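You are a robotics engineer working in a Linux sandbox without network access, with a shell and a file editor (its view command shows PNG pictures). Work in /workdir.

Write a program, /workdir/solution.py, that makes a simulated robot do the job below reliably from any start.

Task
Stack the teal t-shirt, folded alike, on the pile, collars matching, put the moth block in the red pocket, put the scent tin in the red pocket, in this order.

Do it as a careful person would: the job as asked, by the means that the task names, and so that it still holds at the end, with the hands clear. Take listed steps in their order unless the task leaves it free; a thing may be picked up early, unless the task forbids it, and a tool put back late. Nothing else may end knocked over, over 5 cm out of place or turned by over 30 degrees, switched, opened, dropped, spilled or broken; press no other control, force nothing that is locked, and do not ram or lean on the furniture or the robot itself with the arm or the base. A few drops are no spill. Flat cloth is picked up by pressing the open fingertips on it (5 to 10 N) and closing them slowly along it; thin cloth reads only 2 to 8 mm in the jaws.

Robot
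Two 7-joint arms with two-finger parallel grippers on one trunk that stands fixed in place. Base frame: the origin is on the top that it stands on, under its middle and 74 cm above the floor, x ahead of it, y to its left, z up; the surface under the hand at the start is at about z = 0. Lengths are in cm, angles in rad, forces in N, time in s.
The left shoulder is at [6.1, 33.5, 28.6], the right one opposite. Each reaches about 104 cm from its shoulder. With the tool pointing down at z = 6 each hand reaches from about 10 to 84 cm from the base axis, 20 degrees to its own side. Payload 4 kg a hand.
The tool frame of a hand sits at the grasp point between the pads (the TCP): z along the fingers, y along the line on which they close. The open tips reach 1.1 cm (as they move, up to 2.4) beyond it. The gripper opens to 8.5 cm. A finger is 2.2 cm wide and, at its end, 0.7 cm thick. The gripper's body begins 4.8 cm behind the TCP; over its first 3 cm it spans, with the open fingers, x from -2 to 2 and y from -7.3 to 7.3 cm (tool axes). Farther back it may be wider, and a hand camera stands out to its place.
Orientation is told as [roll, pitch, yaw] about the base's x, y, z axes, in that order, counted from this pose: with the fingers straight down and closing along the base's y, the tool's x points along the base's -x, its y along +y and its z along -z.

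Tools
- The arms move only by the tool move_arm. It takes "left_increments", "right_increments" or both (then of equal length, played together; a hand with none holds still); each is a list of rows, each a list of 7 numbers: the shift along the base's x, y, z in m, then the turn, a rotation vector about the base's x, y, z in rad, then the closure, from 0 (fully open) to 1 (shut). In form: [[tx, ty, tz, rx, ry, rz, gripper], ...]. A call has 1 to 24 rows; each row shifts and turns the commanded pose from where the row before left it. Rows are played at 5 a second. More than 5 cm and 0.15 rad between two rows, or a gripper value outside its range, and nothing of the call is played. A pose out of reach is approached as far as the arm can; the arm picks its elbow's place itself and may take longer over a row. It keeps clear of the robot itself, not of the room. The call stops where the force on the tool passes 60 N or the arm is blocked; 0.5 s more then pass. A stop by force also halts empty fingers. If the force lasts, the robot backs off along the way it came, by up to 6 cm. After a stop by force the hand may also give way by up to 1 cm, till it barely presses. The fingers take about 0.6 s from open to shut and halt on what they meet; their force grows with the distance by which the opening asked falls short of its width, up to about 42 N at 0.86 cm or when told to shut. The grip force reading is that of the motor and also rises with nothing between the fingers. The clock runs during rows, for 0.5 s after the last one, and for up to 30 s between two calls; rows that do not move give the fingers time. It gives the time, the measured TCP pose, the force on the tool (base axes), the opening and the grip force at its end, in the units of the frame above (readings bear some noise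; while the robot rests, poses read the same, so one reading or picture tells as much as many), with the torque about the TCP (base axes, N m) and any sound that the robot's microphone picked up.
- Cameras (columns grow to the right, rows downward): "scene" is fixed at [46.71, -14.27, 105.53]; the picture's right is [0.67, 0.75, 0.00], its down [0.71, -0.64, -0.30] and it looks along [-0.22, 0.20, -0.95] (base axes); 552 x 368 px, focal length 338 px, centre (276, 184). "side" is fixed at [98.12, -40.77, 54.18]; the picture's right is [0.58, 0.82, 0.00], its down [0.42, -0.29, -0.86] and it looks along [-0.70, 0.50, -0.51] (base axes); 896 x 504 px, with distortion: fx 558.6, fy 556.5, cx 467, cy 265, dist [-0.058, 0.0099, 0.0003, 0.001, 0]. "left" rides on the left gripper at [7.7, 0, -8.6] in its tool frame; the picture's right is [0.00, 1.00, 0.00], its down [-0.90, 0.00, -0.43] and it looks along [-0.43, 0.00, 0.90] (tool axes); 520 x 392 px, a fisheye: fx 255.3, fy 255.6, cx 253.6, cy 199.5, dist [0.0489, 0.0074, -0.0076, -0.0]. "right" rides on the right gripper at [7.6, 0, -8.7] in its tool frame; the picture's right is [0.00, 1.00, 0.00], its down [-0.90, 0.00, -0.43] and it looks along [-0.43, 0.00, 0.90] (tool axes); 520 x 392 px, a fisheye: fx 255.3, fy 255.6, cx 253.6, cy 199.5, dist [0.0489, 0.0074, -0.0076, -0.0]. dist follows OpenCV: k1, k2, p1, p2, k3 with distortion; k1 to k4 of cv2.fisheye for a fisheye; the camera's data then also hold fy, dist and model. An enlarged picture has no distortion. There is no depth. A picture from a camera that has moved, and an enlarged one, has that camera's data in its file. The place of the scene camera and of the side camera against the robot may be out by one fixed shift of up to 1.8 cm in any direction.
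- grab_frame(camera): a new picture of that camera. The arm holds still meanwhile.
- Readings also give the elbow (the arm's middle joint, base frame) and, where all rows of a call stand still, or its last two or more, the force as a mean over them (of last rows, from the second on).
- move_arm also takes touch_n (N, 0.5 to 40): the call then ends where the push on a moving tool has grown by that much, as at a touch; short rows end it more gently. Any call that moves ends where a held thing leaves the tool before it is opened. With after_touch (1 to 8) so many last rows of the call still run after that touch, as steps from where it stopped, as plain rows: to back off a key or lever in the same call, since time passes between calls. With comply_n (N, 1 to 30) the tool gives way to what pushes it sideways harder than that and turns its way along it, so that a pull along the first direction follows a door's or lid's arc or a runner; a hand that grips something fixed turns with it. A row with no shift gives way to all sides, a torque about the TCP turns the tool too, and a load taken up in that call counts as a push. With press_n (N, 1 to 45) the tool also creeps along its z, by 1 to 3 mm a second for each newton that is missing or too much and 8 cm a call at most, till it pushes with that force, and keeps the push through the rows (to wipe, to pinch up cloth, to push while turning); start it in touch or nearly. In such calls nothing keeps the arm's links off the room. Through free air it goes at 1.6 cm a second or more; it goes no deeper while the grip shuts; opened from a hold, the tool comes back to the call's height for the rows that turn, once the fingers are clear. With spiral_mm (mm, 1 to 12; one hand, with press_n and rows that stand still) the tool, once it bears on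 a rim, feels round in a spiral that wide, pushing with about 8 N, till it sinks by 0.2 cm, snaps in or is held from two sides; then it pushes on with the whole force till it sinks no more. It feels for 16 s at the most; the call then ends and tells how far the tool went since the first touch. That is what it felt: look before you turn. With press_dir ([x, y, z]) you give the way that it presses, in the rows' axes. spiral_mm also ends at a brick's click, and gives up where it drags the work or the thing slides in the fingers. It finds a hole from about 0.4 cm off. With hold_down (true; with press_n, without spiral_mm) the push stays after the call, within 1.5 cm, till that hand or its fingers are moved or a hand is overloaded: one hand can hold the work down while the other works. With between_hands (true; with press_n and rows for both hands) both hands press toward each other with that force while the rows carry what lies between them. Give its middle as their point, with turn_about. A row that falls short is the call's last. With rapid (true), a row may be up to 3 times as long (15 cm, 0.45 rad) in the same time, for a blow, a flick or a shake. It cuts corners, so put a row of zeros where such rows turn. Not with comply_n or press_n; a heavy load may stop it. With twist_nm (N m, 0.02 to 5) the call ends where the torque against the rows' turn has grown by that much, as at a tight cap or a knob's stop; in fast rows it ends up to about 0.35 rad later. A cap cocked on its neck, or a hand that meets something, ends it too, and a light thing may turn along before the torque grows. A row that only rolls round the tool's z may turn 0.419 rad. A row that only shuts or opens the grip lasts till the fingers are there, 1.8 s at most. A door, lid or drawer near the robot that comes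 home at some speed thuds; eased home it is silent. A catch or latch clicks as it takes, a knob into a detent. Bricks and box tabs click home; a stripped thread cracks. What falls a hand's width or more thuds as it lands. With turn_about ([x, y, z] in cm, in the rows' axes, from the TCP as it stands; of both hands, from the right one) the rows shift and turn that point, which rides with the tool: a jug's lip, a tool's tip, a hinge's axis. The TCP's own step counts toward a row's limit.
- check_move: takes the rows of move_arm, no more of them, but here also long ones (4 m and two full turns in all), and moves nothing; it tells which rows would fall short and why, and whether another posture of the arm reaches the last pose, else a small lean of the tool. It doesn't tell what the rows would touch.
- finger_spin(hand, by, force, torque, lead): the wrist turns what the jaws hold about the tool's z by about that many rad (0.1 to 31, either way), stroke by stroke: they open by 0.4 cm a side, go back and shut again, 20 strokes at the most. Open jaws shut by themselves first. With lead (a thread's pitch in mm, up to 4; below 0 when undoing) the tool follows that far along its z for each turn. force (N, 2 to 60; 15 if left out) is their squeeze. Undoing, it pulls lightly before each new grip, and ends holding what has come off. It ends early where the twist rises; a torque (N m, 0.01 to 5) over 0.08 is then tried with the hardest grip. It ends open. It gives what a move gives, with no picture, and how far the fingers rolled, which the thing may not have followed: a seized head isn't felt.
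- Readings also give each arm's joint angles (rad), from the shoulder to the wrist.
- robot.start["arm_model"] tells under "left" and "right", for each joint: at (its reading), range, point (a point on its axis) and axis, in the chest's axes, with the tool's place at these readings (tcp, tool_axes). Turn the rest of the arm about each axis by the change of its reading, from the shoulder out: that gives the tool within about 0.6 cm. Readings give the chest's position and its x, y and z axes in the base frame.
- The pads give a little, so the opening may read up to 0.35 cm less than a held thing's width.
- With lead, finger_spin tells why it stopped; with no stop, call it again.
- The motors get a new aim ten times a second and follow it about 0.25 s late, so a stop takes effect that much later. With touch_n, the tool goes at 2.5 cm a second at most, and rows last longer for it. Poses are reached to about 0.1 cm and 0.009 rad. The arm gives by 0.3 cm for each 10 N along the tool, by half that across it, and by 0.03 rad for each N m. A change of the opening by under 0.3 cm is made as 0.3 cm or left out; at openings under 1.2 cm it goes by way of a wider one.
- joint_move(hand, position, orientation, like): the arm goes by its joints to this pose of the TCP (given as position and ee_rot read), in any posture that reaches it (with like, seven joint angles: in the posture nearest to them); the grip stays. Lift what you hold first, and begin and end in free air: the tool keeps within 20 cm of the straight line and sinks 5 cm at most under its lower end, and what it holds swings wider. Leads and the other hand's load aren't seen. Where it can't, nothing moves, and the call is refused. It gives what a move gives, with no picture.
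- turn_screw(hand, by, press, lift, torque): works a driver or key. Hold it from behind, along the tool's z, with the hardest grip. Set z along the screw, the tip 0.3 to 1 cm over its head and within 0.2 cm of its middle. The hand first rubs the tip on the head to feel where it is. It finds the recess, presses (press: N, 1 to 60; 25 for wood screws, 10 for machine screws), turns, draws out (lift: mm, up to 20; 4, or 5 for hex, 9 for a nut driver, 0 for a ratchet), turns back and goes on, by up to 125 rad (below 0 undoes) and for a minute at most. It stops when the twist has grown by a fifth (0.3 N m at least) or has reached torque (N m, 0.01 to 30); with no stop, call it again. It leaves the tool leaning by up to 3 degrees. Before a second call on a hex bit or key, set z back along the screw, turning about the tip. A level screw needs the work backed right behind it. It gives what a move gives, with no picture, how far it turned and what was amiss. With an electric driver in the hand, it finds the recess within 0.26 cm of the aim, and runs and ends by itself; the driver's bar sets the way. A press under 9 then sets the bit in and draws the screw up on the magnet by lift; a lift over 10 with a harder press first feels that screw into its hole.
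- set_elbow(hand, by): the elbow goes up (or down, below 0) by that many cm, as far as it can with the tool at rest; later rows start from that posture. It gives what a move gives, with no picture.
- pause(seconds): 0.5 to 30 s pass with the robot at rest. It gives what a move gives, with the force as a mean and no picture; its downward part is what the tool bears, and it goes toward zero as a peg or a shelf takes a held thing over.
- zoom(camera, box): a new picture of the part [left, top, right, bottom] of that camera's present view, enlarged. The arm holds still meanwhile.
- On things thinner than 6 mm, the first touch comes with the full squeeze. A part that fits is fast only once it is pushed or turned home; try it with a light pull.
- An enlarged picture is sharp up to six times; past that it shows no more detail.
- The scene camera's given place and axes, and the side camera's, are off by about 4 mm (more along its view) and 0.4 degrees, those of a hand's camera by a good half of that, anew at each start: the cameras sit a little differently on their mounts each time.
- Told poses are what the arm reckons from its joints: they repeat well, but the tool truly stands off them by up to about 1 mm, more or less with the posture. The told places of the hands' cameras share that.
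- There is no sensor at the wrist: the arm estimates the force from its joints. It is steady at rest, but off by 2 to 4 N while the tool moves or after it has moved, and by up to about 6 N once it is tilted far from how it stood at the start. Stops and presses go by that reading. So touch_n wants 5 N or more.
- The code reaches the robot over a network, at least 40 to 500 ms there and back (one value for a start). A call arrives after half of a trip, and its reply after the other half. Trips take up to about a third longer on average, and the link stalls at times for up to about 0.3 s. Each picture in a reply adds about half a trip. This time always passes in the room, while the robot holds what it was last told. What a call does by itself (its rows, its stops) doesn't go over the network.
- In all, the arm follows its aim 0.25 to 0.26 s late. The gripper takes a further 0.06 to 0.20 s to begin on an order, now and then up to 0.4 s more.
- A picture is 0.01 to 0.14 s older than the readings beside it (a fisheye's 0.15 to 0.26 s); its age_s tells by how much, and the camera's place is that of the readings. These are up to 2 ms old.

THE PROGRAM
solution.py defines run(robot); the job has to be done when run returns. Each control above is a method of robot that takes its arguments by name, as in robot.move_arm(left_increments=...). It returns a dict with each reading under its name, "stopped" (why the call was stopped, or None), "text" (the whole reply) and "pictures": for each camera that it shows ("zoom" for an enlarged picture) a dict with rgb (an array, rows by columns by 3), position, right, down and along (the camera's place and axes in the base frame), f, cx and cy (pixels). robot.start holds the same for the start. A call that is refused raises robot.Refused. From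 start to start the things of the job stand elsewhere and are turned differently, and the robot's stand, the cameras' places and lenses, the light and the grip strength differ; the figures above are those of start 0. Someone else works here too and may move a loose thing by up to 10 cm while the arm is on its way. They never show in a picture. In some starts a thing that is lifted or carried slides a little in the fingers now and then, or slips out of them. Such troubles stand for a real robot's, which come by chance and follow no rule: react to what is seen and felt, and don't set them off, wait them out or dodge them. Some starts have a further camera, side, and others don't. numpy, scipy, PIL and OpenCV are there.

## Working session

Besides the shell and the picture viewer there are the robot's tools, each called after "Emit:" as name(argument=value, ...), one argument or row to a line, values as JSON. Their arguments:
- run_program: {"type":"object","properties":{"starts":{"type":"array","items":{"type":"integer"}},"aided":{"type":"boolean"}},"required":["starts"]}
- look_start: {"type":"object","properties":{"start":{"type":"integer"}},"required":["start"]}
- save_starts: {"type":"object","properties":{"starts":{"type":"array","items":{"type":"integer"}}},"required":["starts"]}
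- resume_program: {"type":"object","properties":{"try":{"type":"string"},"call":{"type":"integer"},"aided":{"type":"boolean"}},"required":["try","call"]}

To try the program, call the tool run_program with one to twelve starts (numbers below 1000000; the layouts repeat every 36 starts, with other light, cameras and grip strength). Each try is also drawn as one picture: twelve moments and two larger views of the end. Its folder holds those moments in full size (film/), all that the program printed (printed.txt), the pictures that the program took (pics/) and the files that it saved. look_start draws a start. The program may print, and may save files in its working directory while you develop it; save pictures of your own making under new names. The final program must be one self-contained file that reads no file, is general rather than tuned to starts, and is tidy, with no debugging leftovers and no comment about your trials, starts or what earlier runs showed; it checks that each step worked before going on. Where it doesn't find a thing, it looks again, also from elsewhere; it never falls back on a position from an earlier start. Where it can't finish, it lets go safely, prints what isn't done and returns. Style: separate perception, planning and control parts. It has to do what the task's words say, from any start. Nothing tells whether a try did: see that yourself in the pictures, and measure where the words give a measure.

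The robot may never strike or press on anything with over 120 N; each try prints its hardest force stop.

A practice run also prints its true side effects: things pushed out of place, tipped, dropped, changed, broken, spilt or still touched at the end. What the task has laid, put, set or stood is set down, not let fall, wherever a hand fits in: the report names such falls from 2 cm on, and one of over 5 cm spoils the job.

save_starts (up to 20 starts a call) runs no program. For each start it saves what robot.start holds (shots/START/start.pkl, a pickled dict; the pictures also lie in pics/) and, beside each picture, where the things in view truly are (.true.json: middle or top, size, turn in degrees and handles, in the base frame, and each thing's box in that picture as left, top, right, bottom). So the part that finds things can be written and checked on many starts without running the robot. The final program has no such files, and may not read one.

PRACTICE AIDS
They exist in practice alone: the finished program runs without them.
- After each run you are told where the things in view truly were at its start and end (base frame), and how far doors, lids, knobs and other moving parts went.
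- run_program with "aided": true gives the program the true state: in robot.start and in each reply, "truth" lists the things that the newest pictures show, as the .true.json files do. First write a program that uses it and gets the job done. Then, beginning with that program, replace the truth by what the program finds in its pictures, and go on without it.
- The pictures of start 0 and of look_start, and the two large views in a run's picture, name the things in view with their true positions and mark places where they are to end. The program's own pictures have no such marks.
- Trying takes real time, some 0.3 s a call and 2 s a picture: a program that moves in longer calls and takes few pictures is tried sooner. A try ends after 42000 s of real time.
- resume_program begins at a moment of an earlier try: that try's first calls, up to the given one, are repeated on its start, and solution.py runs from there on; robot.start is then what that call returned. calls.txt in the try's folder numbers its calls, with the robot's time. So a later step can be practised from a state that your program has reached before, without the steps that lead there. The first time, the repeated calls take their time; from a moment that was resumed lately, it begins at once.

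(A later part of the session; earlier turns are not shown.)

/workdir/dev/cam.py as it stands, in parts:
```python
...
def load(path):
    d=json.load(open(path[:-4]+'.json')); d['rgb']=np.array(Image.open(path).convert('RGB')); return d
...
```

View /workdir/tmp/m.png

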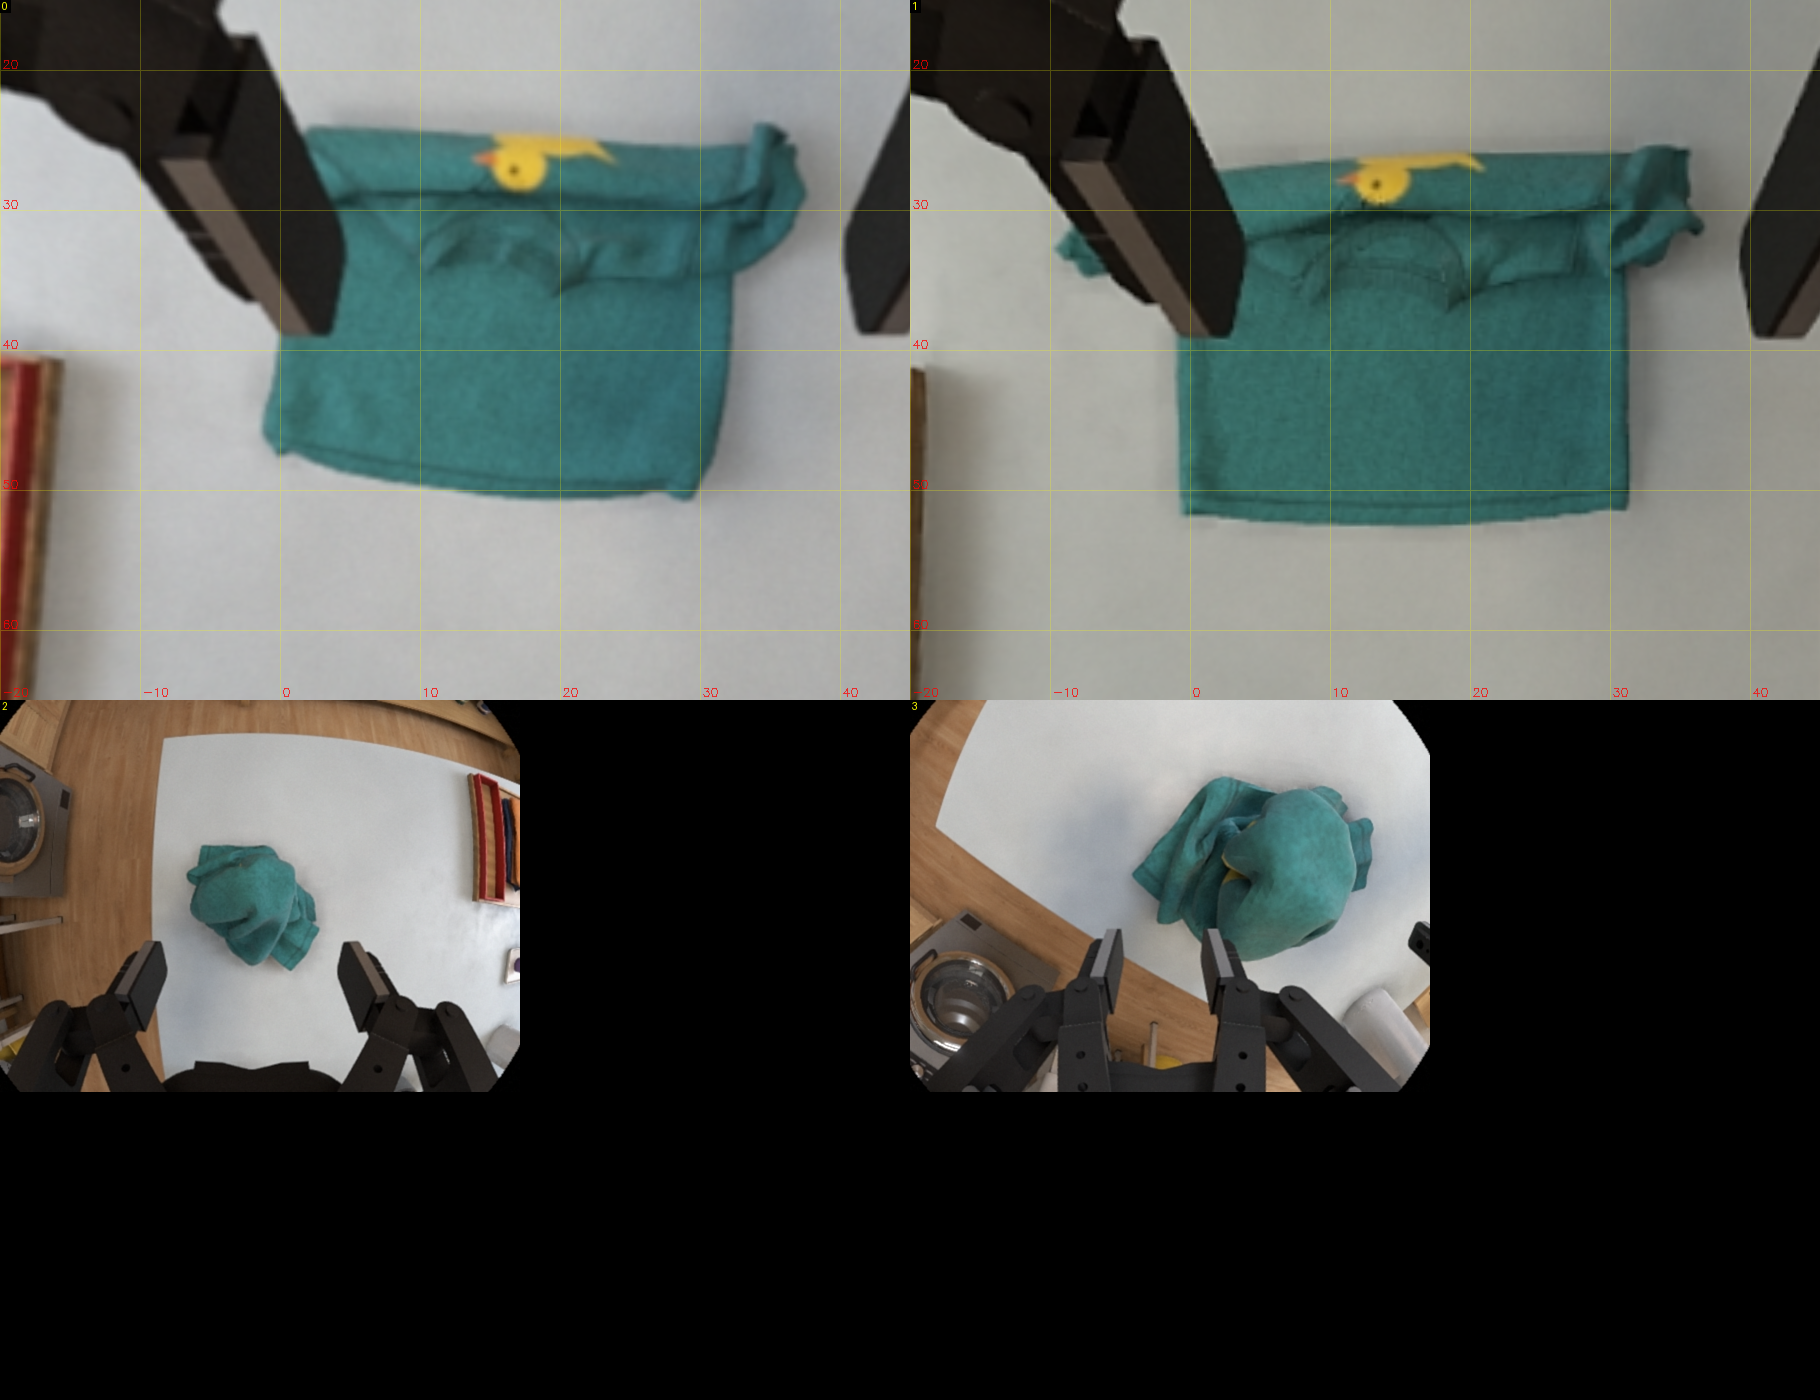

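```bash
cd /workdir; cat > dev/lib.py <<'E'
import time, os, json
import cv2
import numpy as np
from PIL import Image
from scipy.spatial.transform import Rotation as Rot

HANDS=('left','right')
SHOULDER={'left':np.array([6.,33.5,28.6]),'right':np.array([6.,-33.5,28.6])}
TIP=2.4
def unit(a): return np.array([np.cos(a),np.sin(a)])
def angle(v): return float(np.arctan2(v[1],v[0]))
def wrap(a): return (a+np.pi)%(2*np.pi)-np.pi
def perp(v): return np.array([-v[1],v[0]])
def normed(v): return np.asarray(v,float)/np.linalg.norm(v)
def azimuth(h,p): return angle(np.asarray(p)[:2]-SHOULDER[h][:2])

class Pose:
    """tip position, heading of the camera side, lean of the fingers, opening in cm"""
    def __init__(s,xy,z,heading,lean=(0,0),gap=0.):
        s.xy=np.array(xy,float)[:2]; s.z=float(z); s.heading=float(heading); s.lean=np.array(lean,float); s.gap=float(gap)
    def but(s,**k): return Pose(**{**vars(s),**k})
    def mix(s,o,t): return Pose(**{k:v+(getattr(o,k)-v)*t for k,v in vars(s).items()})
    def rot(s): return Rot.from_rotvec([s.lean[1],-s.lean[0],0])*Rot.from_euler('z',s.heading+np.pi)
    def tcp(s): return np.r_[s.xy,s.z]-TIP*s.rot().apply([0,0,-1])

def within_reach(h,xy,z,lean,near=26.5,far=71.):
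    t=np.linalg.norm(lean); d=np.r_[np.sinc(t/np.pi)*np.asarray(lean),-np.cos(t)]
    w=np.r_[xy,z]-33.35*d-SHOULDER[h]; D=np.linalg.norm(w)
    if not near<=D<=far or np.hypot(*w[:2])<12: return False
    e=w/D; up=normed(np.array([0,0,1.])-e[2]*e); b=np.arccos((D*D+31.4**2-42.1**2)/(2*D*31.4))
    return (np.cos(b)*e-np.sin(b)*up)@d>np.cos(1.9)
def reach(h,xy,z,heading,gap=0.,along=None,base=(0,0)):
    along=unit(azimuth(h,xy)) if along is None else along
    for t in sorted(np.arange(-1.,1.55,.02),key=abs):
        if within_reach(h,xy,z,base+t*along): return Pose(xy,z,heading,base+t*along,gap)
    print('   !! no reach',h,xy,z); return Pose(xy,z,heading,base,gap)

class Arms:
    def __init__(s,robot):
        s.r=robot; s.last=robot.start; s.t0=time.time(); s.truth={}; s.n=0
        s.gap={h:(0. if s.last[h+'_gripper_force']>10 else s.last[h+'_grip_width']) for h in HANDS}
        s.take(robot.start)
    def take(s,r):
        for x in r.get('truth') or []: s.truth[x['name']]=x
    def pose(s,h):
        R=Rot.from_euler('xyz',s.last[h+'_ee_rot']); d=R.apply([0,0,-1]); t=np.arccos(np.clip(-d[2],-1,1))
        lean=d[:2]/np.sinc(t/np.pi); x=(Rot.from_rotvec([lean[1],-lean[0],0]).inv()*R).apply([-1,0,0])
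        p=np.array(s.last[h+'_position'])+TIP*d; q=s.last[h+'_joint angles']
        guess=azimuth(h,p)+(-q[6] if h=='left' else q[6])
        return Pose(p[:2],p[2],guess+wrap(angle(x)-guess),lean,s.gap[h])
    def log(s,what,t,c0):
        r=s.last
        print(f"[{time.time()-s.t0:5.0f}s #{s.n}] {what} real {time.time()-t:.0f} sim {r['clock']-c0:.1f} stop {r['stopped']}",*[f"\n      {h[0]} {np.round([*s.pose(h).xy,s.pose(h).z],1).tolist()} F {r[h+'_ft_force']} w {r[h+'_grip_width']} q {np.round(r[h+'_joint angles'],1).tolist()}" for h in HANDS],*['\n      ! '+l for l in r['text'].split('\n') if not l.startswith(('clock','left_','right_','chest')) and 'joints allow' not in l],flush=True)
    def joint(s,h,P,like=None):
        t=time.time(); c0=s.last['clock']; s.n+=1
        kw={} if like is None else {'like':like}
        s.last=s.r.joint_move(hand=h,position=P.tcp().tolist(),orientation=P.rot().as_euler('xyz').tolist(),**kw); s.log('joint',t,c0)
    def rows(s,ways,big=1):
        used=[h for h in HANDS if any(h in w for w in ways)]
        cur={h:s.pose(h) for h in used}; rows={h:[] for h in used}
        for w in ways:
            N=w.get('n',1); step=w.get('step',4.9*big)/100
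            while True:
                part={}
                for h in used:
                    P=[cur[h].mix(w.get(h,cur[h]),i/N) for i in range(N+1)]
                    part[h]=np.array([np.r_[(b.tcp()-a.tcp())/100,(b.rot()*a.rot().inv()).as_rotvec(),np.clip(1-b.gap/8.5,0,1)] for a,b in zip(P,P[1:])])
                over=max(max(np.linalg.norm(r[:,:3],axis=1).max()/step,np.linalg.norm(r[:,3:6],axis=1).max()/(.148*big),abs(w.get(h,cur[h]).heading-cur[h].heading)/N/3) for h,r in part.items())
                if over<=1: break
                N=max(N+1,int(N*over))
            for h in used: rows[h]+=part[h].tolist(); cur[h]=w.get(h,cur[h])
        return rows,cur
    def go(s,*ways,name='',**kw):
        rows,cur=s.rows(ways,2.9 if kw.get('rapid') else 1); N=len(next(iter(rows.values())))
        for i in range(0,N,24):
            t=time.time(); c0=s.last['clock']; s.n+=1
            s.last=s.r.move_arm(**{h+'_increments':r[i:i+24] for h,r in rows.items()},**kw); s.log(f'{name} rows {min(24,N-i)}',t,c0)
            if s.last['stopped']: break
        for h in cur: s.gap[h]=cur[h].gap
        return s.last
    def snap(s,cam):
        s.n+=1; r=s.r.grab_frame(camera=cam); s.take(r); T=s.truth['teal t-shirt']
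        print(f'   snap #{s.n} {cam}',{k:v for k,v in T.items() if k in('own_corners','neck','lies_open','top_z')},flush=True)
        return r['pictures'][cam]
def startno(): return int(os.getcwd().split('start')[-1].split('_')[0])

def project(c,P):
    P=np.asarray(P,float)-c['position']; x=P@np.array(c['right']); y=P@np.array(c['down']); z=P@np.array(c['along'])
    r=np.hypot(x,y)+1e-9; t=np.arctan2(r,z); k=c['dist']; td=t*(1+k[0]*t**2+k[1]*t**4+k[2]*t**6+k[3]*t**8)
    u=np.where(t>1.2,1e3,x/r*td); v=y/r*td
    return np.stack([c['f']*u+c['cx'],c['fy']*v+c['cy']],-1)
X0,X1,Y0,Y1,PX=0,80,-75,70,5
def ortho(c,z):
    X,Y=np.meshgrid(np.arange(X0,X1,1/PX),np.arange(Y0,Y1,1/PX),indexing='ij')
    uv=project(c,np.stack([X,Y,np.full_like(X,z)],-1)).astype(np.float32)
    return cv2.remap(c['rgb'],uv[...,0]-.5,uv[...,1]-.5,cv2.INTER_LINEAR)
def outline(c,z,name):
    im=ortho(c,z); Image.fromarray(im).save(name+'.png'); r,g,b=im.astype(float).transpose(2,0,1)
    m=(((g-r)>.2*(g+r)+3)&(b<1.45*g))|((g>.72*r)&(b<.45*g)&(g>110)&(r>g))
    m=cv2.morphologyEx(m.astype(np.uint8),cv2.MORPH_OPEN,np.ones((3,3)))
    C=max(cv2.findContours(m,cv2.RETR_EXTERNAL,cv2.CHAIN_APPROX_NONE)[0],key=cv2.contourArea)[:,0,::-1]
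    return C/PX+[X0,Y0]
def rect(C,u):
    (cx,cy),(a,b),t=cv2.minAreaRect(C.astype(np.float32)); t=np.radians(t)
    t=min((t+k*np.pi/2 for k in range(4)),key=lambda t:abs(wrap(t-angle(u)))); u=unit(t)
    return np.array([cx,cy]),u,np.ptp(C@u),np.ptp(C@perp(u))
E
cat > dev/e3.py <<'E'

FAR={0:71,3:72,4:71,6:71,8:72,11:71,18:73,9:62,12:70,15:73}
VAR={8:dict(two=1,w=18.,gap=4.,ins=3.,th=.3),
     11:dict(two=1,w=16.5,gap=3.,ins=2.2,th=.3),
     4:dict(two=0,w=18.,gap=3.,ins=2.2,th=.3),
     3:dict(two=1,w=18.,gap=3.,ins=2.2,th=.4),
     6:dict(two=0,w=16.5,gap=4.,ins=3.,th=.4),
     18:dict(two=1,w=15.,gap=3.,ins=2.6,th=.3),
     0:dict(two=1,w=17.,gap=3.,ins=2.2,th=.45),
     9:dict(two=1,w=17.,gap=3.5,ins=3.5,th=.45)}
PARK=Pose([42,-28],30,0,[.3,0],8.5)
def look(A,xy,name,z=.3):
    L=reach('left',np.array(xy)-[5,0],40,0,8.5,base=np.array([.12,0]))
    A.go(dict(left=A.pose('left').but(z=max(A.pose('left').z,14)),right=A.pose('right').but(z=max(A.pose('right').z,14))),dict(left=L,right=PARK),name='look',rapid=True)
    c=A.snap('left')
    if 'side' in A.r.start['pictures']: A.snap('side')
    return outline(c,z,name)
def shirt(A):
    T=A.truth['teal t-shirt']; return [np.array(p[:2]) for p in T['own_corners']]+[np.array(T['neck'][:2])]
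def near_heading(h,xy,head,period=np.pi,ref=None):
    ref=azimuth(h,xy) if ref is None else ref
    return ref+((head-ref+period/2)%period-period/2)
def pinch(A,grips,z0=.7,press=7,name=''):
    """grips: hand -> (pose at the table with open jaws, shift while closing)"""
    A.go({h:P.but(z=20) for h,(P,d) in grips.items()},{h:P.but(z=8) for h,(P,d) in grips.items()},name=name+' above')
    A.go({h:P.but(z=z0+1.1*np.sin(np.linalg.norm(P.lean))) for h,(P,d) in grips.items()},name=name+' down')
    now={h:A.pose(h) for h in grips}
    A.go(dict(n=2,**now),dict(n=5,**{h:now[h].but(xy=now[h].xy+d,gap=0) for h,(P,d) in grips.items()}),press_n=press,name=name+' pinch')
    return {h:A.pose(h) for h in grips}
def edge_grip(h,edge,inward,gap,ins,ref=None,base=(0,0)):
    xy=edge+inward*(ins-gap/2); head=near_heading(h,xy,angle(inward)+np.pi/2,ref=ref)
    return reach(h,xy,.5,head,gap,along=unit(head),base=np.array(base,float)),inward*(gap/2-.25)
def pair(P,mid,across,span,z,turn,base=None):
    """across points from the right hand to the left"""
    return {h:reach(h,mid+sg*across*span/2,z,P[h].heading+turn,base=np.zeros(2) if base is None else base*sg) for h,sg in(('left',1),('right',-1))}

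def run(robot):
    S=startno(); V=VAR[S]; print(time.ctime(),V); A=Arms(robot); far=FAR[S]
    A.joint('right',PARK,[0,.3,0,1.6,0,.8,0])
    c=np.array(A.truth['teal t-shirt']['centre'][:2])
    A.joint('left',Pose(c-[5,0],35,0,[.15,0],8.5),[0,.3,0,1.6,0,.8,0])
    A.snap('left'); A.snap('right')
    pk=A.truth['red pocket']; edge=pk['top'][1]+4+14*abs(np.cos(np.radians(pk['yaw'])))
    # cuffs
    h1,h2,a,b,N=shirt(A); ab=normed(b-a)
    hr=angle(ab)-np.pi/2 if within_reach('right',a,.5,np.zeros(2)) else azimuth('right',a)
    R=reach('right',a,.5,hr,4.,along=unit(hr)); L=reach('left',b,.5,angle(ab)-np.pi/2,4.,along=-perp(ab))
    P=pinch(A,dict(left=(L,-ab*.05),right=(R,ab*.05)),z0=.9,name='cuffs')
    xm=min(far-24,46); y0=max(edge-1,-12); ex=np.array([1.,0]); t=-angle(ab); ln=np.array([0,.3])
    up=pair(P,(a+b)/2*.5+np.array([xm,y0])*.5,unit(angle(ab)*.7),32,34,t*.3)
    A.go({h:p.but(z=10) for h,p in P.items()},up,pair(P,np.array([xm,y0]),ex,42,36,t),name='lift')
    span=42
    while span<49:
        f=(A.last['right_ft_force'][0]-A.last['left_ft_force'][0])/2; print('tension',span,f)
        if f>2: break
        span+=3.5; A.go(pair(P,np.array([xm,y0]),ex,span,36,t),name='stretch')
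    A.snap('scene')
    e=pair(P,np.array([xm,y0+33]),ex,span-4,3,t); e['right']=reach('right',e['right'].xy,3,e['right'].heading,base=np.array([0,.35]))
    A.go(pair(P,np.array([xm,y0+4]),ex,span,29,t),e,name='lay1')
    P={h:A.pose(h) for h in HANDS}
    A.go({h:p.but(gap=7) for h,p in P.items()},{h:p.but(gap=7,z=10,xy=p.xy+ex*(2 if h=='left' else -1)) for h,p in P.items()},name='release')
    look(A,[xm,y0+18],'a_cuffs')
    # hem
    h1,h2,a,b,N=shirt(A); v=normed(h2-h1); u=-perp(v); width=np.linalg.norm(h2-h1); print('hem',width)
    gl=edge_grip('left',h2-v*1.6,u,V['gap'],V['ins'],ref=0); gr=edge_grip('right',h1+v*1.6,u,V['gap'],V['ins'],ref=0)
    P=pinch(A,dict(left=gl,right=gr),name='hem')
    th=V['th']; U=unit(th); W=perp(U); span=np.linalg.norm(P['left'].xy-P['right'].xy)
    H=np.array([min(far-44.,27),max(edge+18,2)]); turn=wrap(th-angle(u)); mid=(P['left'].xy+P['right'].xy)/2
    G=H+U*V['ins']
    A.go(pair(P,mid+u*8,v,span,18,0),pair(P,(mid+u*12)*.6+(G+U*44)*.4,unit(angle(v)+turn/2),span+.5,44,turn/2),pair(P,G+U*46,W,span+1,45,turn),name='lift2')
    A.snap('scene')
    A.go(pair(P,G+U*42,W,span+1,38,turn),pair(P,G+U*24,W,span+1,20,turn),pair(P,G+U*4,W,span+.5,3,turn),pair(P,G,W,span,1.,turn),name='lay2')
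    P={h:A.pose(h) for h in HANDS}
    A.go(dict(n=3,**{h:p.but(gap=5,xy=p.xy-U*2) for h,p in P.items()}),{h:p.but(gap=5,z=8,xy=p.xy-U*2) for h,p in P.items()},name='release')
    look(A,H+U*20,'b_flat')
    # sides
    h1,h2,a,b,N=shirt(A); v=normed(h2-h1); u=-perp(v); H=(h1+h2)/2
    if N@u-H@u<34: print('not flat'); return
    for sg,hi,ci in((-1,0,3),(1,1,2)):
        pts=shirt(A); inward=-sg*v
        def fold(hands):
            grips={}
            for h,what in hands.items():
                pts=shirt(A)
                grips[h]=edge_grip(h,pts[hi]+u*2,inward,V['gap'],V['ins'],ref=angle(u)) if what=='hem' else edge_grip(h,pts[ci]-inward*1,inward,4.,3.5,ref=angle(u))
            P=pinch(A,grips,name=f'side{sg}')
            ways=[]
            for ph in np.linspace(0,np.pi,7)[1:]:
                w={}
                for h,p in P.items():
                    s=sg*(p.xy-H)@v; r=(2*s-V['w']-1)/2
                    if hands[h]=='hem': r=(2*(16-V['ins'])-V['w']-1)/2+(s-16+V['ins'])/2+.4
                    w[h]=reach(h,p.xy+inward*r*(1-np.cos(ph)),p.z+max(.8*r,2.5)*np.sin(ph)+1.1*ph/np.pi,p.heading)
                ways.append(dict(step=3.5,**w))
            A.go(*ways,name='fold')
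            for h in hands: A.snap(h)
            P={h:A.pose(h) for h in hands}
            A.go(dict(n=3,**{h:p.but(gap=5,xy=p.xy+inward*2.3) for h,p in P.items()}),dict(n=2,**{h:p.but(gap=5,xy=p.xy+inward*4.3,z=p.z+.3) for h,p in P.items()}),{h:p.but(gap=5,z=9,xy=p.xy+inward*5) for h,p in P.items()},name='release')
        if V['two']: fold(dict(right='hem',left='cuff'))
        else:
            fold(dict(left='cuff')); look(A,H+u*20,f'c_cuff{sg}'); fold(dict(right='hem'))
        C=look(A,H+u*20,f'c_side{sg}',z=.8)
        if sg<0:
            h1,h2,a,b,N=shirt(A); u=normed(N-h2); u=unit(angle(u)+np.arctan2(16,41)); v=perp(u); H=h2-v*16
    cen,u,ln,wd=rect(C,u); v=perp(u); print('strip',cen,u,ln,wd)
    if wd>25: return
    # half
    H=cen-u*ln/2; gap=5.
    side=lambda sg: -sg*v*.15
    gl=edge_grip('left',H+v*6.2,u,gap,3.6,ref=angle(v),base=side(1)); gr=edge_grip('right',H-v*6.2,u,gap,3.6,ref=angle(-v),base=side(-1))
    P=pinch(A,dict(left=gl,right=gr),z0=1.2,name='half')
    mid=(P['left'].xy+P['right'].xy)/2; span=np.linalg.norm(P['left'].xy-P['right'].xy); pull=8
    end=H+u*(ln-pull-2.5-3.6); top=H+u*(ln-pull-21.5)
    pr=lambda m,z: dict(step=3.5,**pair(P,m,v,span,z,0,base=-v*.15))
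    A.go(pr(mid,6),pr(top-u*6,14.5),pr(top+u*4,13),pr(end-u*4,7),pr(end,2.2),name='halffold')
    P={h:A.pose(h) for h in HANDS}
    A.go(dict(n=3,**{h:p.but(gap=5,xy=p.xy+u*2.3) for h,p in P.items()}),dict(n=2,**{h:p.but(gap=5,xy=p.xy+u*4.3,z=p.z+.3) for h,p in P.items()}),{h:p.but(gap=5,z=10,xy=p.xy+u*5) for h,p in P.items()},name='release')
    C=look(A,end-u*8,'d_half',z=1.2); cen,u,ln,wd=rect(C,u); v=perp(u); print('packet',cen,u,ln,wd)
    # carry
    E=cen+u*(ln/2-1.5); gap=6.5
    gl=edge_grip('left',E+v*6.8,-u,gap,4.5,ref=angle(v),base=side(1)); gr=edge_grip('right',E-v*6.8,-u,gap,4.5,ref=angle(-v),base=side(-1))
    P=pinch(A,dict(left=gl,right=gr),z0=1.6,name='packet')
    mid=(P['left'].xy+P['right'].xy)/2; span=np.linalg.norm(P['left'].xy-P['right'].xy)
    O=A.truth['folded orange t-shirt']; U=unit(np.radians(O['yaw']-90)); W=perp(U); G=np.array(O['centre'][:2])-U*(11.45-6); turn=wrap(angle(U)-angle(u))
    pr=lambda m,z,k=1: dict(step=4,**pair(P,m,unit(angle(v)+turn*k),span,z,turn*k,base=-unit(angle(v)+turn*k)*.15))
    A.go(pr(mid-u*3,8,0),pr(mid-u*12,20,0),pr(mid-u*12,29,0),name='lift3')
    A.snap('scene')
    if 'side' in robot.start['pictures']: A.snap('side')
    A.go(pr(G+U*20,29),pr(G+U*17,23),pr(G+U*3,9),pr(G,6),name='lay3')
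    P={h:A.pose(h) for h in HANDS}
    A.go(dict(n=4,**{h:p.but(gap=6.5,xy=p.xy-U*3) for h,p in P.items()}),{h:p.but(gap=6.5,z=14,xy=p.xy-U*3.5) for h,p in P.items()},name='release')
    A.go(dict(left=Pose([42,15],30,0,[.3,0],8.5),right=Pose(np.array(O['centre'][:2])-[5,0],30,0,[.2,0],8.5)),name='look')
    outline(A.snap('right'),6,'e_pile')
    if 'side' in robot.start['pictures']: A.snap('side')
    print(time.ctime())
E
cat dev/lib.py dev/e3.py > solution.py
cat > dev/mock.py <<'E'
"""Kinematic dry run: catches coding errors before a costly try."""
import sys,pickle,json,glob,os,numpy as np
from scipy.spatial.transform import Rotation as Rot
class Mock:
    class Refused(Exception): pass
    def __init__(s,n):
        s.start=pickle.load(open(f'/workdir/shots/{n}/start.pkl','rb')); T={}
        for f in glob.glob(f'/workdir/shots/{n}/pics/*.true.json'):
            for t in json.load(open(f))['things']: T[t['name']]=t
        s.T=T; s.start['truth']=list(T.values()); s.s=dict(s.start); s.s['text']=''
    def fix(s,h):
        R=Rot.from_euler('xyz',s.s[h+'_ee_rot']); p=s.s[h+'_position']; az=np.arctan2(p[1]-(33.5 if h=='left' else -33.5),p[0]-6)
        d=R.apply([0,0,-1]); t=np.arccos(np.clip(-d[2],-1,1)); lean=d[:2]/np.sinc(t/np.pi); x=(Rot.from_rotvec([lean[1],-lean[0],0]).inv()*R).apply([-1,0,0])
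        j=(np.arctan2(x[1],x[0])-az)*(-1 if h=='left' else 1); q=list(s.s[h+'_joint angles']); q[6]=q[6]+(j-q[6]+np.pi)%(2*np.pi)-np.pi; s.s[h+'_joint angles']=q
        if abs(q[6])>2.8: print('   MOCK j7',h,q[6])
    def joint_move(s,hand,position,orientation,like=None):
        s.s=dict(s.s); s.s[hand+'_position']=position; s.s[hand+'_ee_rot']=orientation; s.s[hand+'_joint angles']=like; s.fix(hand); return s.s
    def move_arm(s,**k):
        s.s=dict(s.s); big=3 if k.get('rapid') else 1
        for h in('left','right'):
            rows=k.get(h+'_increments',[]); assert len(rows)<=24
            for r in rows:
                assert np.linalg.norm(r[:3])<=.05*big and np.linalg.norm(r[3:6])<=.15*big and 0<=r[6]<=1,r
                s.s[h+'_position']=list(np.array(s.s[h+'_position'])+np.array(r[:3])*100); s.s[h+'_ee_rot']=list((Rot.from_rotvec(r[3:6])*Rot.from_euler('xyz',s.s[h+'_ee_rot'])).as_euler('xyz')); s.fix(h)
        s.s['clock']+=.5+.2*max(len(k.get(h+'_increments',[])) for h in('left','right')); return s.s
    def grab_frame(s,camera): return dict(s.s,truth=list(s.T.values()),pictures=s.start['pictures'])
E
mkdir -p tmp/dry_start0 tmp/dry_start9 tmp/dry_start8; cat > dev/dry3.py <<'E'
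import sys,os; sys.path[:0]=['/workdir','/workdir/dev']
import solution as S, numpy as np; from mock import Mock
n=int(sys.argv[1]); os.chdir(f'/workdir/tmp/dry_start{n}'); M=Mock(n); look=S.look
def fake(A,xy,name,z=.3):
    look(A,xy,name,z); T=M.T['teal t-shirt']; xy=np.array(xy,float)
    u=np.array([0,1.]) if name[0]=='a' else S.unit(S.VAR[n]['th']); v=S.perp(u); H=xy-u*(13 if name[0]=='a' else 20)
    T['own_corners']=[list(p)+[0] for p in(H-16*v,H+16*v,H+28*u+26*v,H+28*u-26*v)]; T['neck']=list(H+41*u)+[0]; A.truth['teal t-shirt']=T
    if name[0]=='d': return np.array([xy+a*11*u+b*9*v for a in(-1,1) for b in(-1,1)])
    return np.array([H+a*42*u+b*9*v for a in(0,1) for b in(-1,1)])
S.look=fake; S.run(M)
E
for n in 0 9 8; do python3 dev/dry3.py $n > tmp/dry$n.txt 2>&1; grep -E "MOCK|!!|Error|Trace" tmp/dry$n.txt | sort | uniq -c | head; tail -2 tmp/dry$n.txt|cut -c1-100; done; grep -v snap tmp/dry0.txt | cut -c1-60 | paste - - - | cut -c1-170 | head -60
```

```text
   snap #65 side {'top_z': 11.1, 'own_corners': [[np.float64(33.8694045227094), np.float64(-1.106315
Wed Dec 30 14:26:37 2026
      1    MOCK j7 left -2.8030379976158684
      1    MOCK j7 left -2.813617356920347
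      1    MOCK j7 left -2.819764745383852
      1    MOCK j7 left -2.824273432333593
      1    MOCK j7 left -2.8350046153273114
      1    MOCK j7 left -2.8385980756414644
      1    MOCK j7 left -2.8421996278096042
      1    MOCK j7 left -2.946809193652101
      1    MOCK j7 left -2.9797941717867906
      1    MOCK j7 left -2.988779884290525
   snap #65 side {'top_z': 11.1, 'own_corners': [[np.float64(24.869408083555445), np.float64(-9.6304
Wed Dec 30 14:26:38 2026
      1    MOCK j7 right -2.8103103452313754
      2    MOCK j7 right -2.8264349447671666
      1    MOCK j7 right -2.834877915871369
      2    MOCK j7 right -2.8433662810640183
   snap #66 side {'top_z': 11.1, 'own_corners': [[np.float64(31.63278875697497), np.float64(-13.3149
Wed Dec 30 14:26:39 2026
Wed Dec 30 14:26:36 2026 {'two': 1, 'w': 17.0, 'gap': 3.0, '	[    0s #1] joint real 0 sim 0.0 stop None 	      l [46.7, 43.6, 28.6] F [0.0, 0.0, 0.0] w 8.51 q [0.2, 
      r [42.0, -28.0, 30.0] F [0.0, 0.0, 0.0] w 8.51 q [0.0,	      ! 	[    0s #2] joint real 0 sim 0.0 stop None 
      l [38.9, 45.5, 35.0] F [0.0, 0.0, 0.0] w 8.51 q [0.0, 	      r [42.0, -28.0, 30.0] F [0.0, 0.0, 0.0] w 8.51 q [0.0,	      ! 
[    0s #5] cuffs above rows 18 real 0 sim 4.1 stop None 	      l [52.9, 48.4, 8.0] F [0.0, 0.0, 0.0] w 8.51 q [0.0, 0	      r [32.9, 43.9, 8.0] F [0.0, 0.0, 0.0] w 8.51 
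      ! 	[    0s #6] cuffs down rows 2 real 0 sim 0.9 stop None 	      l [52.9, 48.4, 0.9] F [0.0, 0.0, 0.0] w 8.51 q [0.0, 0
      r [32.9, 43.9, 1.3] F [0.0, 0.0, 0.0] w 8.51 q [0.0, 0	      ! 	[    0s #7] cuffs pinch rows 7 real 0 sim 1.9 stop None 
      l [52.9, 48.4, 0.9] F [0.0, 0.0, 0.0] w 8.51 q [0.0, 0	      r [32.9, 43.9, 1.3] F [0.0, 0.0, 0.0] w 8.51 q [0.0, 0	      ! 
[    0s #8] lift rows 16 real 0 sim 3.7 stop None 	      l [67.0, -5.7, 36.0] F [0.0, 0.0, 0.0] w 8.51 q [0.0, 	      r [25.0, -5.7, 36.0] F [0.0, 0.0, 0.0] w 8.51 q [0.0
      ! 	tension 42 0.0	[    0s #9] stretch rows 1 real 0 sim 0.7 stop None 
      l [68.8, -5.7, 36.0] F [0.0, 0.0, 0.0] w 8.51 q [0.0, 	      r [23.2, -5.7, 36.0] F [0.0, 0.0, 0.0] w 8.51 q [0.0, 	      ! 
tension 45.5 0.0	[    0s #10] stretch rows 1 real 0 sim 0.7 stop None 	      l [70.5, -5.7, 36.0] F [0.0, 0.0, 0.0] w 8.51 q [0.0, 
      r [21.5, -5.7, 36.0] F [0.0, 0.0, 0.0] w 8.51 q [0.0, 	      ! 	[    0s #12] lay1 rows 10 real 0 sim 2.5 stop None 
      l [68.5, 27.3, 3.0] F [0.0, 0.0, 0.0] w 8.51 q [0.0, 0	      r [23.5, 27.3, 3.0] F [0.0, 0.0, 0.0] w 8.51 q [0.0, 0	      ! 
[    0s #13] release rows 3 real 0 sim 1.1 stop None 	      l [70.5, 27.3, 10.0] F [0.0, 0.0, 0.0] w 8.51 q [0.0, 	      r [22.5, 27.3, 10.0] F [0.0, 0.0, 0.0] w 8.51 q [
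      ! 	[    0s #14] look rows 6 real 0 sim 1.7 stop None 	      l [41.0, 12.3, 40.0] F [0.0, 0.0, 0.0] w 8.51 q [0.0, 
      r [42.0, -28.0, 30.0] F [0.0, 0.0, 0.0] w 8.51 q [0.0,	      ! 	hem 32.0
[    0s #17] hem above rows 11 real 0 sim 2.7 stop None 	      l [31.6, 0.0, 8.0] F [0.0, 0.0, 0.0] w 8.51 q [0.0, 0.	      r [60.4, 0.0, 8.0] F [0.0, 0.0, 0.0] w 8.51 q 
      ! 	[    0s #18] hem down rows 2 real 0 sim 0.9 stop None 	      l [31.6, 0.0, 0.7] F [0.0, 0.0, 0.0] w 8.51 q [0.0, 0.
      r [60.4, 0.0, 0.7] F [0.0, 0.0, 0.0] w 8.51 q [0.0, 0.	      ! 	[    0s #19] hem pinch rows 7 real 0 sim 1.9 stop None 
      l [31.6, 1.3, 0.7] F [0.0, 0.0, 0.0] w 8.51 q [0.0, 0.	      r [60.4, 1.3, 0.7] F [0.0, 0.0, 0.0] w 8.51 q [0.0, 0.	      ! 
[    0s #20] lift2 rows 18 real 0 sim 4.1 stop None 	      l [63.9, 47.7, 45.0] F [0.0, 0.0, 0.0] w 8.51 q [0.0, 	      r [76.9, 20.9, 45.0] F [0.0, 0.0, 0.0] w 8.51 q [0
      ! 	[    0s #22] lay2 rows 15 real 0 sim 3.5 stop None 	      l [22.7, 27.3, 1.0] F [0.0, 0.0, 0.0] w 8.51 q [0.0, 0
      r [35.2, 1.3, 1.0] F [0.0, 0.0, 0.0] w 8.51 q [0.0, 0.	      ! 	[    0s #23] release rows 5 real 0 sim 1.5 stop None 
      l [20.9, 26.4, 8.0] F [0.0, 0.0, 0.0] w 8.51 q [0.0, 0	      r [33.4, 0.5, 8.0] F [0.0, 0.0, 0.0] w 8.51 q [0.0, 0.	      ! 
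[    0s #24] look rows 4 real 0 sim 1.3 stop None 	      l [40.0, 22.0, 40.0] F [0.0, 0.0, 0.0] w 8.51 q [0.0, 	      r [42.0, -28.0, 30.0] F [0.0, 0.0, 0.0] w 8.51 q [0.
      ! 	[    0s #27] side-1 above rows 11 real 0 sim 2.7 stop None 	      l [63.3, 2.6, 8.0] F [0.0, 0.0, 0.0] w 8.51 q [0.0, 0.
      r [35.5, 0.4, 8.0] F [0.0, 0.0, 0.0] w 8.51 q [0.0, 0.	      ! 	[    0s #28] side-1 down rows 2 real 0 sim 0.9 stop None 
      l [63.3, 2.6, 0.7] F [0.0, 0.0, 0.0] w 8.51 q [0.0, 0.	      r [35.5, 0.4, 0.7] F [0.0, 0.0, 0.0] w 8.51 q [0.0, 0.	      ! 
[    0s #29] side-1 pinch rows 7 real 0 sim 1.9 stop None 	      l [62.5, 4.1, 0.7] F [0.0, 0.0, 0.0] w 8.51 q [0.0, 0.	      r [34.9, 1.6, 0.7] F [0.0, 0.0, 0.0] w 8.51 
      ! 	[    0s #30] fold rows 15 real 0 sim 3.5 stop None 	      l [49.7, 30.7, 1.8] F [0.0, 0.0, 0.0] w 8.51 q [0.0, 0
      r [30.3, 11.2, 1.8] F [0.0, 0.0, 0.0] w 8.51 q [0.0, 0	      ! 	[    0s #33] release rows 7 real 0 sim 1.9 stop None 
      l [47.5, 35.2, 9.0] F [0.0, 0.0, 0.0] w 8.51 q [0.0, 0	      r [28.1, 15.7, 9.0] F [0.0, 0.0, 0.0] w 8.51 q [0.0, 0	      ! 
[    0s #34] look rows 5 real 0 sim 1.5 stop None 	      l [40.0, 22.0, 40.0] F [0.0, 0.0, 0.0] w 8.51 q [0.0, 	      r [42.0, -28.0, 30.0] F [0.0, 0.0, 0.0] w 8.51 q [0.
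      ! 	[    0s #37] side1 above rows 16 real 0 sim 3.7 stop None 	      l [41.1, 48.5, 8.0] F [0.0, 0.0, 0.0] w 8.51 q [0.0, 0
      r [22.1, 28.0, 8.0] F [0.0, 0.0, 0.0] w 8.51 q [0.0, 0	      ! 	[    0s #38] side1 down rows 2 real 0 sim 0.9 stop None 
      l [41.1, 48.5, 0.7] F [0.0, 0.0, 0.0] w 8.51 q [0.0, 0	      r [22.1, 28.0, 0.7] F [0.0, 0.0, 0.0] w 8.51 q [0.0, 0	      ! 
[    0s #39] side1 pinch rows 7 real 0 sim 1.9 stop None 	      l [41.9, 46.9, 0.7] F [0.0, 0.0, 0.0] w 8.51 q [0.0, 0	      r [22.7, 26.9, 0.7] F [0.0, 0.0, 0.0] w 8.51 
      ! 	[    0s #40] fold rows 15 real 0 sim 3.5 stop None 	      l [54.7, 20.3, 1.8] F [0.0, 0.0, 0.0] w 8.51 q [0.0, 0
      r [27.3, 17.3, 1.8] F [0.0, 0.0, 0.0] w 8.51 q [0.0, 0	      ! 	[    0s #43] release rows 7 real 0 sim 1.9 stop None 
      l [56.9, 15.8, 9.0] F [0.0, 0.0, 0.0] w 8.51 q [0.0, 0	      r [29.5, 12.8, 9.0] F [0.0, 0.0, 0.0] w 8.51 q [0.0, 0	      ! 
[    0s #44] look rows 5 real 0 sim 1.5 stop None 	      l [40.0, 22.0, 40.0] F [0.0, 0.0, 0.0] w 8.51 q [0.0, 	      r [42.0, -28.0, 30.0] F [0.0, 0.0, 0.0] w 8.51 q [0.
      ! 	strip [45.9093895  22.47861099] [0.90044712 0.43496549] 42.0	[    1s #47] half above rows 17 real 0 sim 3.9 stop None 
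      l [25.3, 19.4, 8.0] F [0.0, 0.0, 0.0] w 8.51 q [0.0, 0	      r [30.7, 8.2, 8.0] F [0.0, 0.0, 0.0] w 8.51 q [0.0, 0.	      ! 
[    1s #48] half down rows 2 real 0 sim 0.9 stop None 	      l [25.3, 19.4, 1.3] F [0.0, 0.0, 0.0] w 8.51 q [0.0, 0	      r [30.7, 8.2, 1.4] F [0.0, 0.0, 0.0] w 8.51 q [
      ! 	[    1s #49] half pinch rows 7 real 0 sim 1.9 stop None 	      l [27.3, 20.4, 1.3] F [0.0, 0.0, 0.0] w 8.51 q [0.0, 0
      r [32.7, 9.2, 1.4] F [0.0, 0.0, 0.0] w 8.51 q [0.0, 0.	      ! 	[    1s #50] halffold rows 13 real 0 sim 3.1 stop None 
      l [49.4, 31.1, 2.2] F [0.0, 0.0, 0.0] w 8.51 q [0.0, 0	      r [54.8, 19.9, 2.2] F [0.0, 0.0, 0.0] w 8.51 q [0.0, 0	      ! 
[    1s #51] release rows 7 real 0 sim 1.9 stop None 	      l [53.9, 33.2, 10.0] F [0.0, 0.0, 0.0] w 8.51 q [0.0, 	      r [59.3, 22.1, 10.0] F [0.0, 0.0, 0.0] w 8.51 q [
      ! 	[    1s #52] look rows 6 real 0 sim 1.7 stop None 	      l [39.9, 22.0, 40.0] F [0.0, 0.0, 0.0] w 8.51 q [0.0, 
      r [42.0, -28.0, 30.0] F [0.0, 0.0, 0.0] w 8.51 q [0.0,	      ! 	packet [44.91890335 22.00014877] [0.90044714 0.43496546] 22.
[    1s #55] packet above rows 17 real 0 sim 3.9 stop None 	      l [49.4, 31.7, 8.0] F [0.0, 0.0, 0.0] w 8.51 q [0.0, 0	      r [55.3, 19.5, 8.0] F [0.0, 0.0, 0.0] w 8.5
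      ! 	[    1s #56] packet down rows 2 real 0 sim 0.9 stop None 	      l [49.4, 31.7, 1.8] F [0.0, 0.0, 0.0] w 8.51 q [0.0, 0
      r [55.3, 19.5, 1.8] F [0.0, 0.0, 0.0] w 8.51 q [0.0, 0	      ! 	[    1s #57] packet pinch rows 7 real 0 sim 1.9 stop None 
      l [46.7, 30.4, 1.8] F [0.0, 0.0, 0.0] w 8.51 q [0.0, 0	      r [52.6, 18.2, 1.8] F [0.0, 0.0, 0.0] w 8.51 q [0.0, 0	      ! 
[    1s #58] lift3 rows 9 real 0 sim 2.3 stop None 	      l [35.9, 25.2, 29.0] F [0.0, 0.0, 0.0] w 8.51 q [0.0, 	      r [41.8, 12.9, 29.0] F [0.0, 0.0, 0.0] w 8.51 q [0.
      ! 	[    1s #61] lay3 rows 22 real 0 sim 4.9 stop None 	      l [46.5, -17.5, 6.0] F [0.0, 0.0, 0.0] w 8.51 q [0.0, 
      r [47.0, -31.1, 6.0] F [0.0, 0.0, 0.0] w 8.51 q [0.0, 	      ! 	[    1s #62] release rows 6 real 0 sim 1.7 stop None 
      l [43.0, -17.6, 14.0] F [0.0, 0.0, 0.0] w 8.51 q [0.0,	      r [43.5, -31.2, 14.0] F [0.0, 0.0, 0.0] w 8.51 q [0.0,	      ! 
[    1s #63] look rows 12 real 0 sim 2.9 stop None 	      l [42.0, 15.0, 30.0] F [0.0, 0.0, 0.0] w 8.51 q [0.0, 	      r [47.2, -24.1, 30.0] F [0.0, 0.0, 0.0] w 8.51 q [0
      ! 	Wed Dec 30 14:26:37 2026	
```

```bash
cd /workdir; python3 - <<'E'
s=open('dev/e3.py').read()
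s=s.replace("gl=edge_grip('left',H+v*6.2,u,gap,3.6,ref=angle(v),base=side(1)); gr=edge_grip('right',H-v*6.2,u,gap,3.6,ref=angle(-v),base=side(-1))",
"gl=edge_grip('left',H+v*7.2,unit(angle(u)-.4),gap,3.6,ref=angle(v),base=side(1)); gr=edge_grip('right',H-v*7.2,unit(angle(u)+.4),gap,3.6,ref=angle(-v),base=side(-1))")
open('dev/e3.py','w').write(s)
E
cat dev/lib.py dev/e3.py > solution.py; for n in 0 9 8; do python3 dev/dry3.py $n > tmp/dry$n.txt 2>&1; grep -A1 -E "MOCK|!!|Error|Trace" tmp/dry$n.txt | cut -c1-80 | tail -4; done
```

```text
   MOCK j7 left -2.8350046153273114
   MOCK j7 left -2.838598075641464
   MOCK j7 left -2.8421996278096042
[    1s #62] release rows 6 real 0 sim 1.7 stop None 
[    0s #13] release rows 3 real 0 sim 1.1 stop None 
--
   MOCK j7 right -2.8433662810640183
[    0s #14] look rows 5 real 0 sim 1.5 stop None 
```

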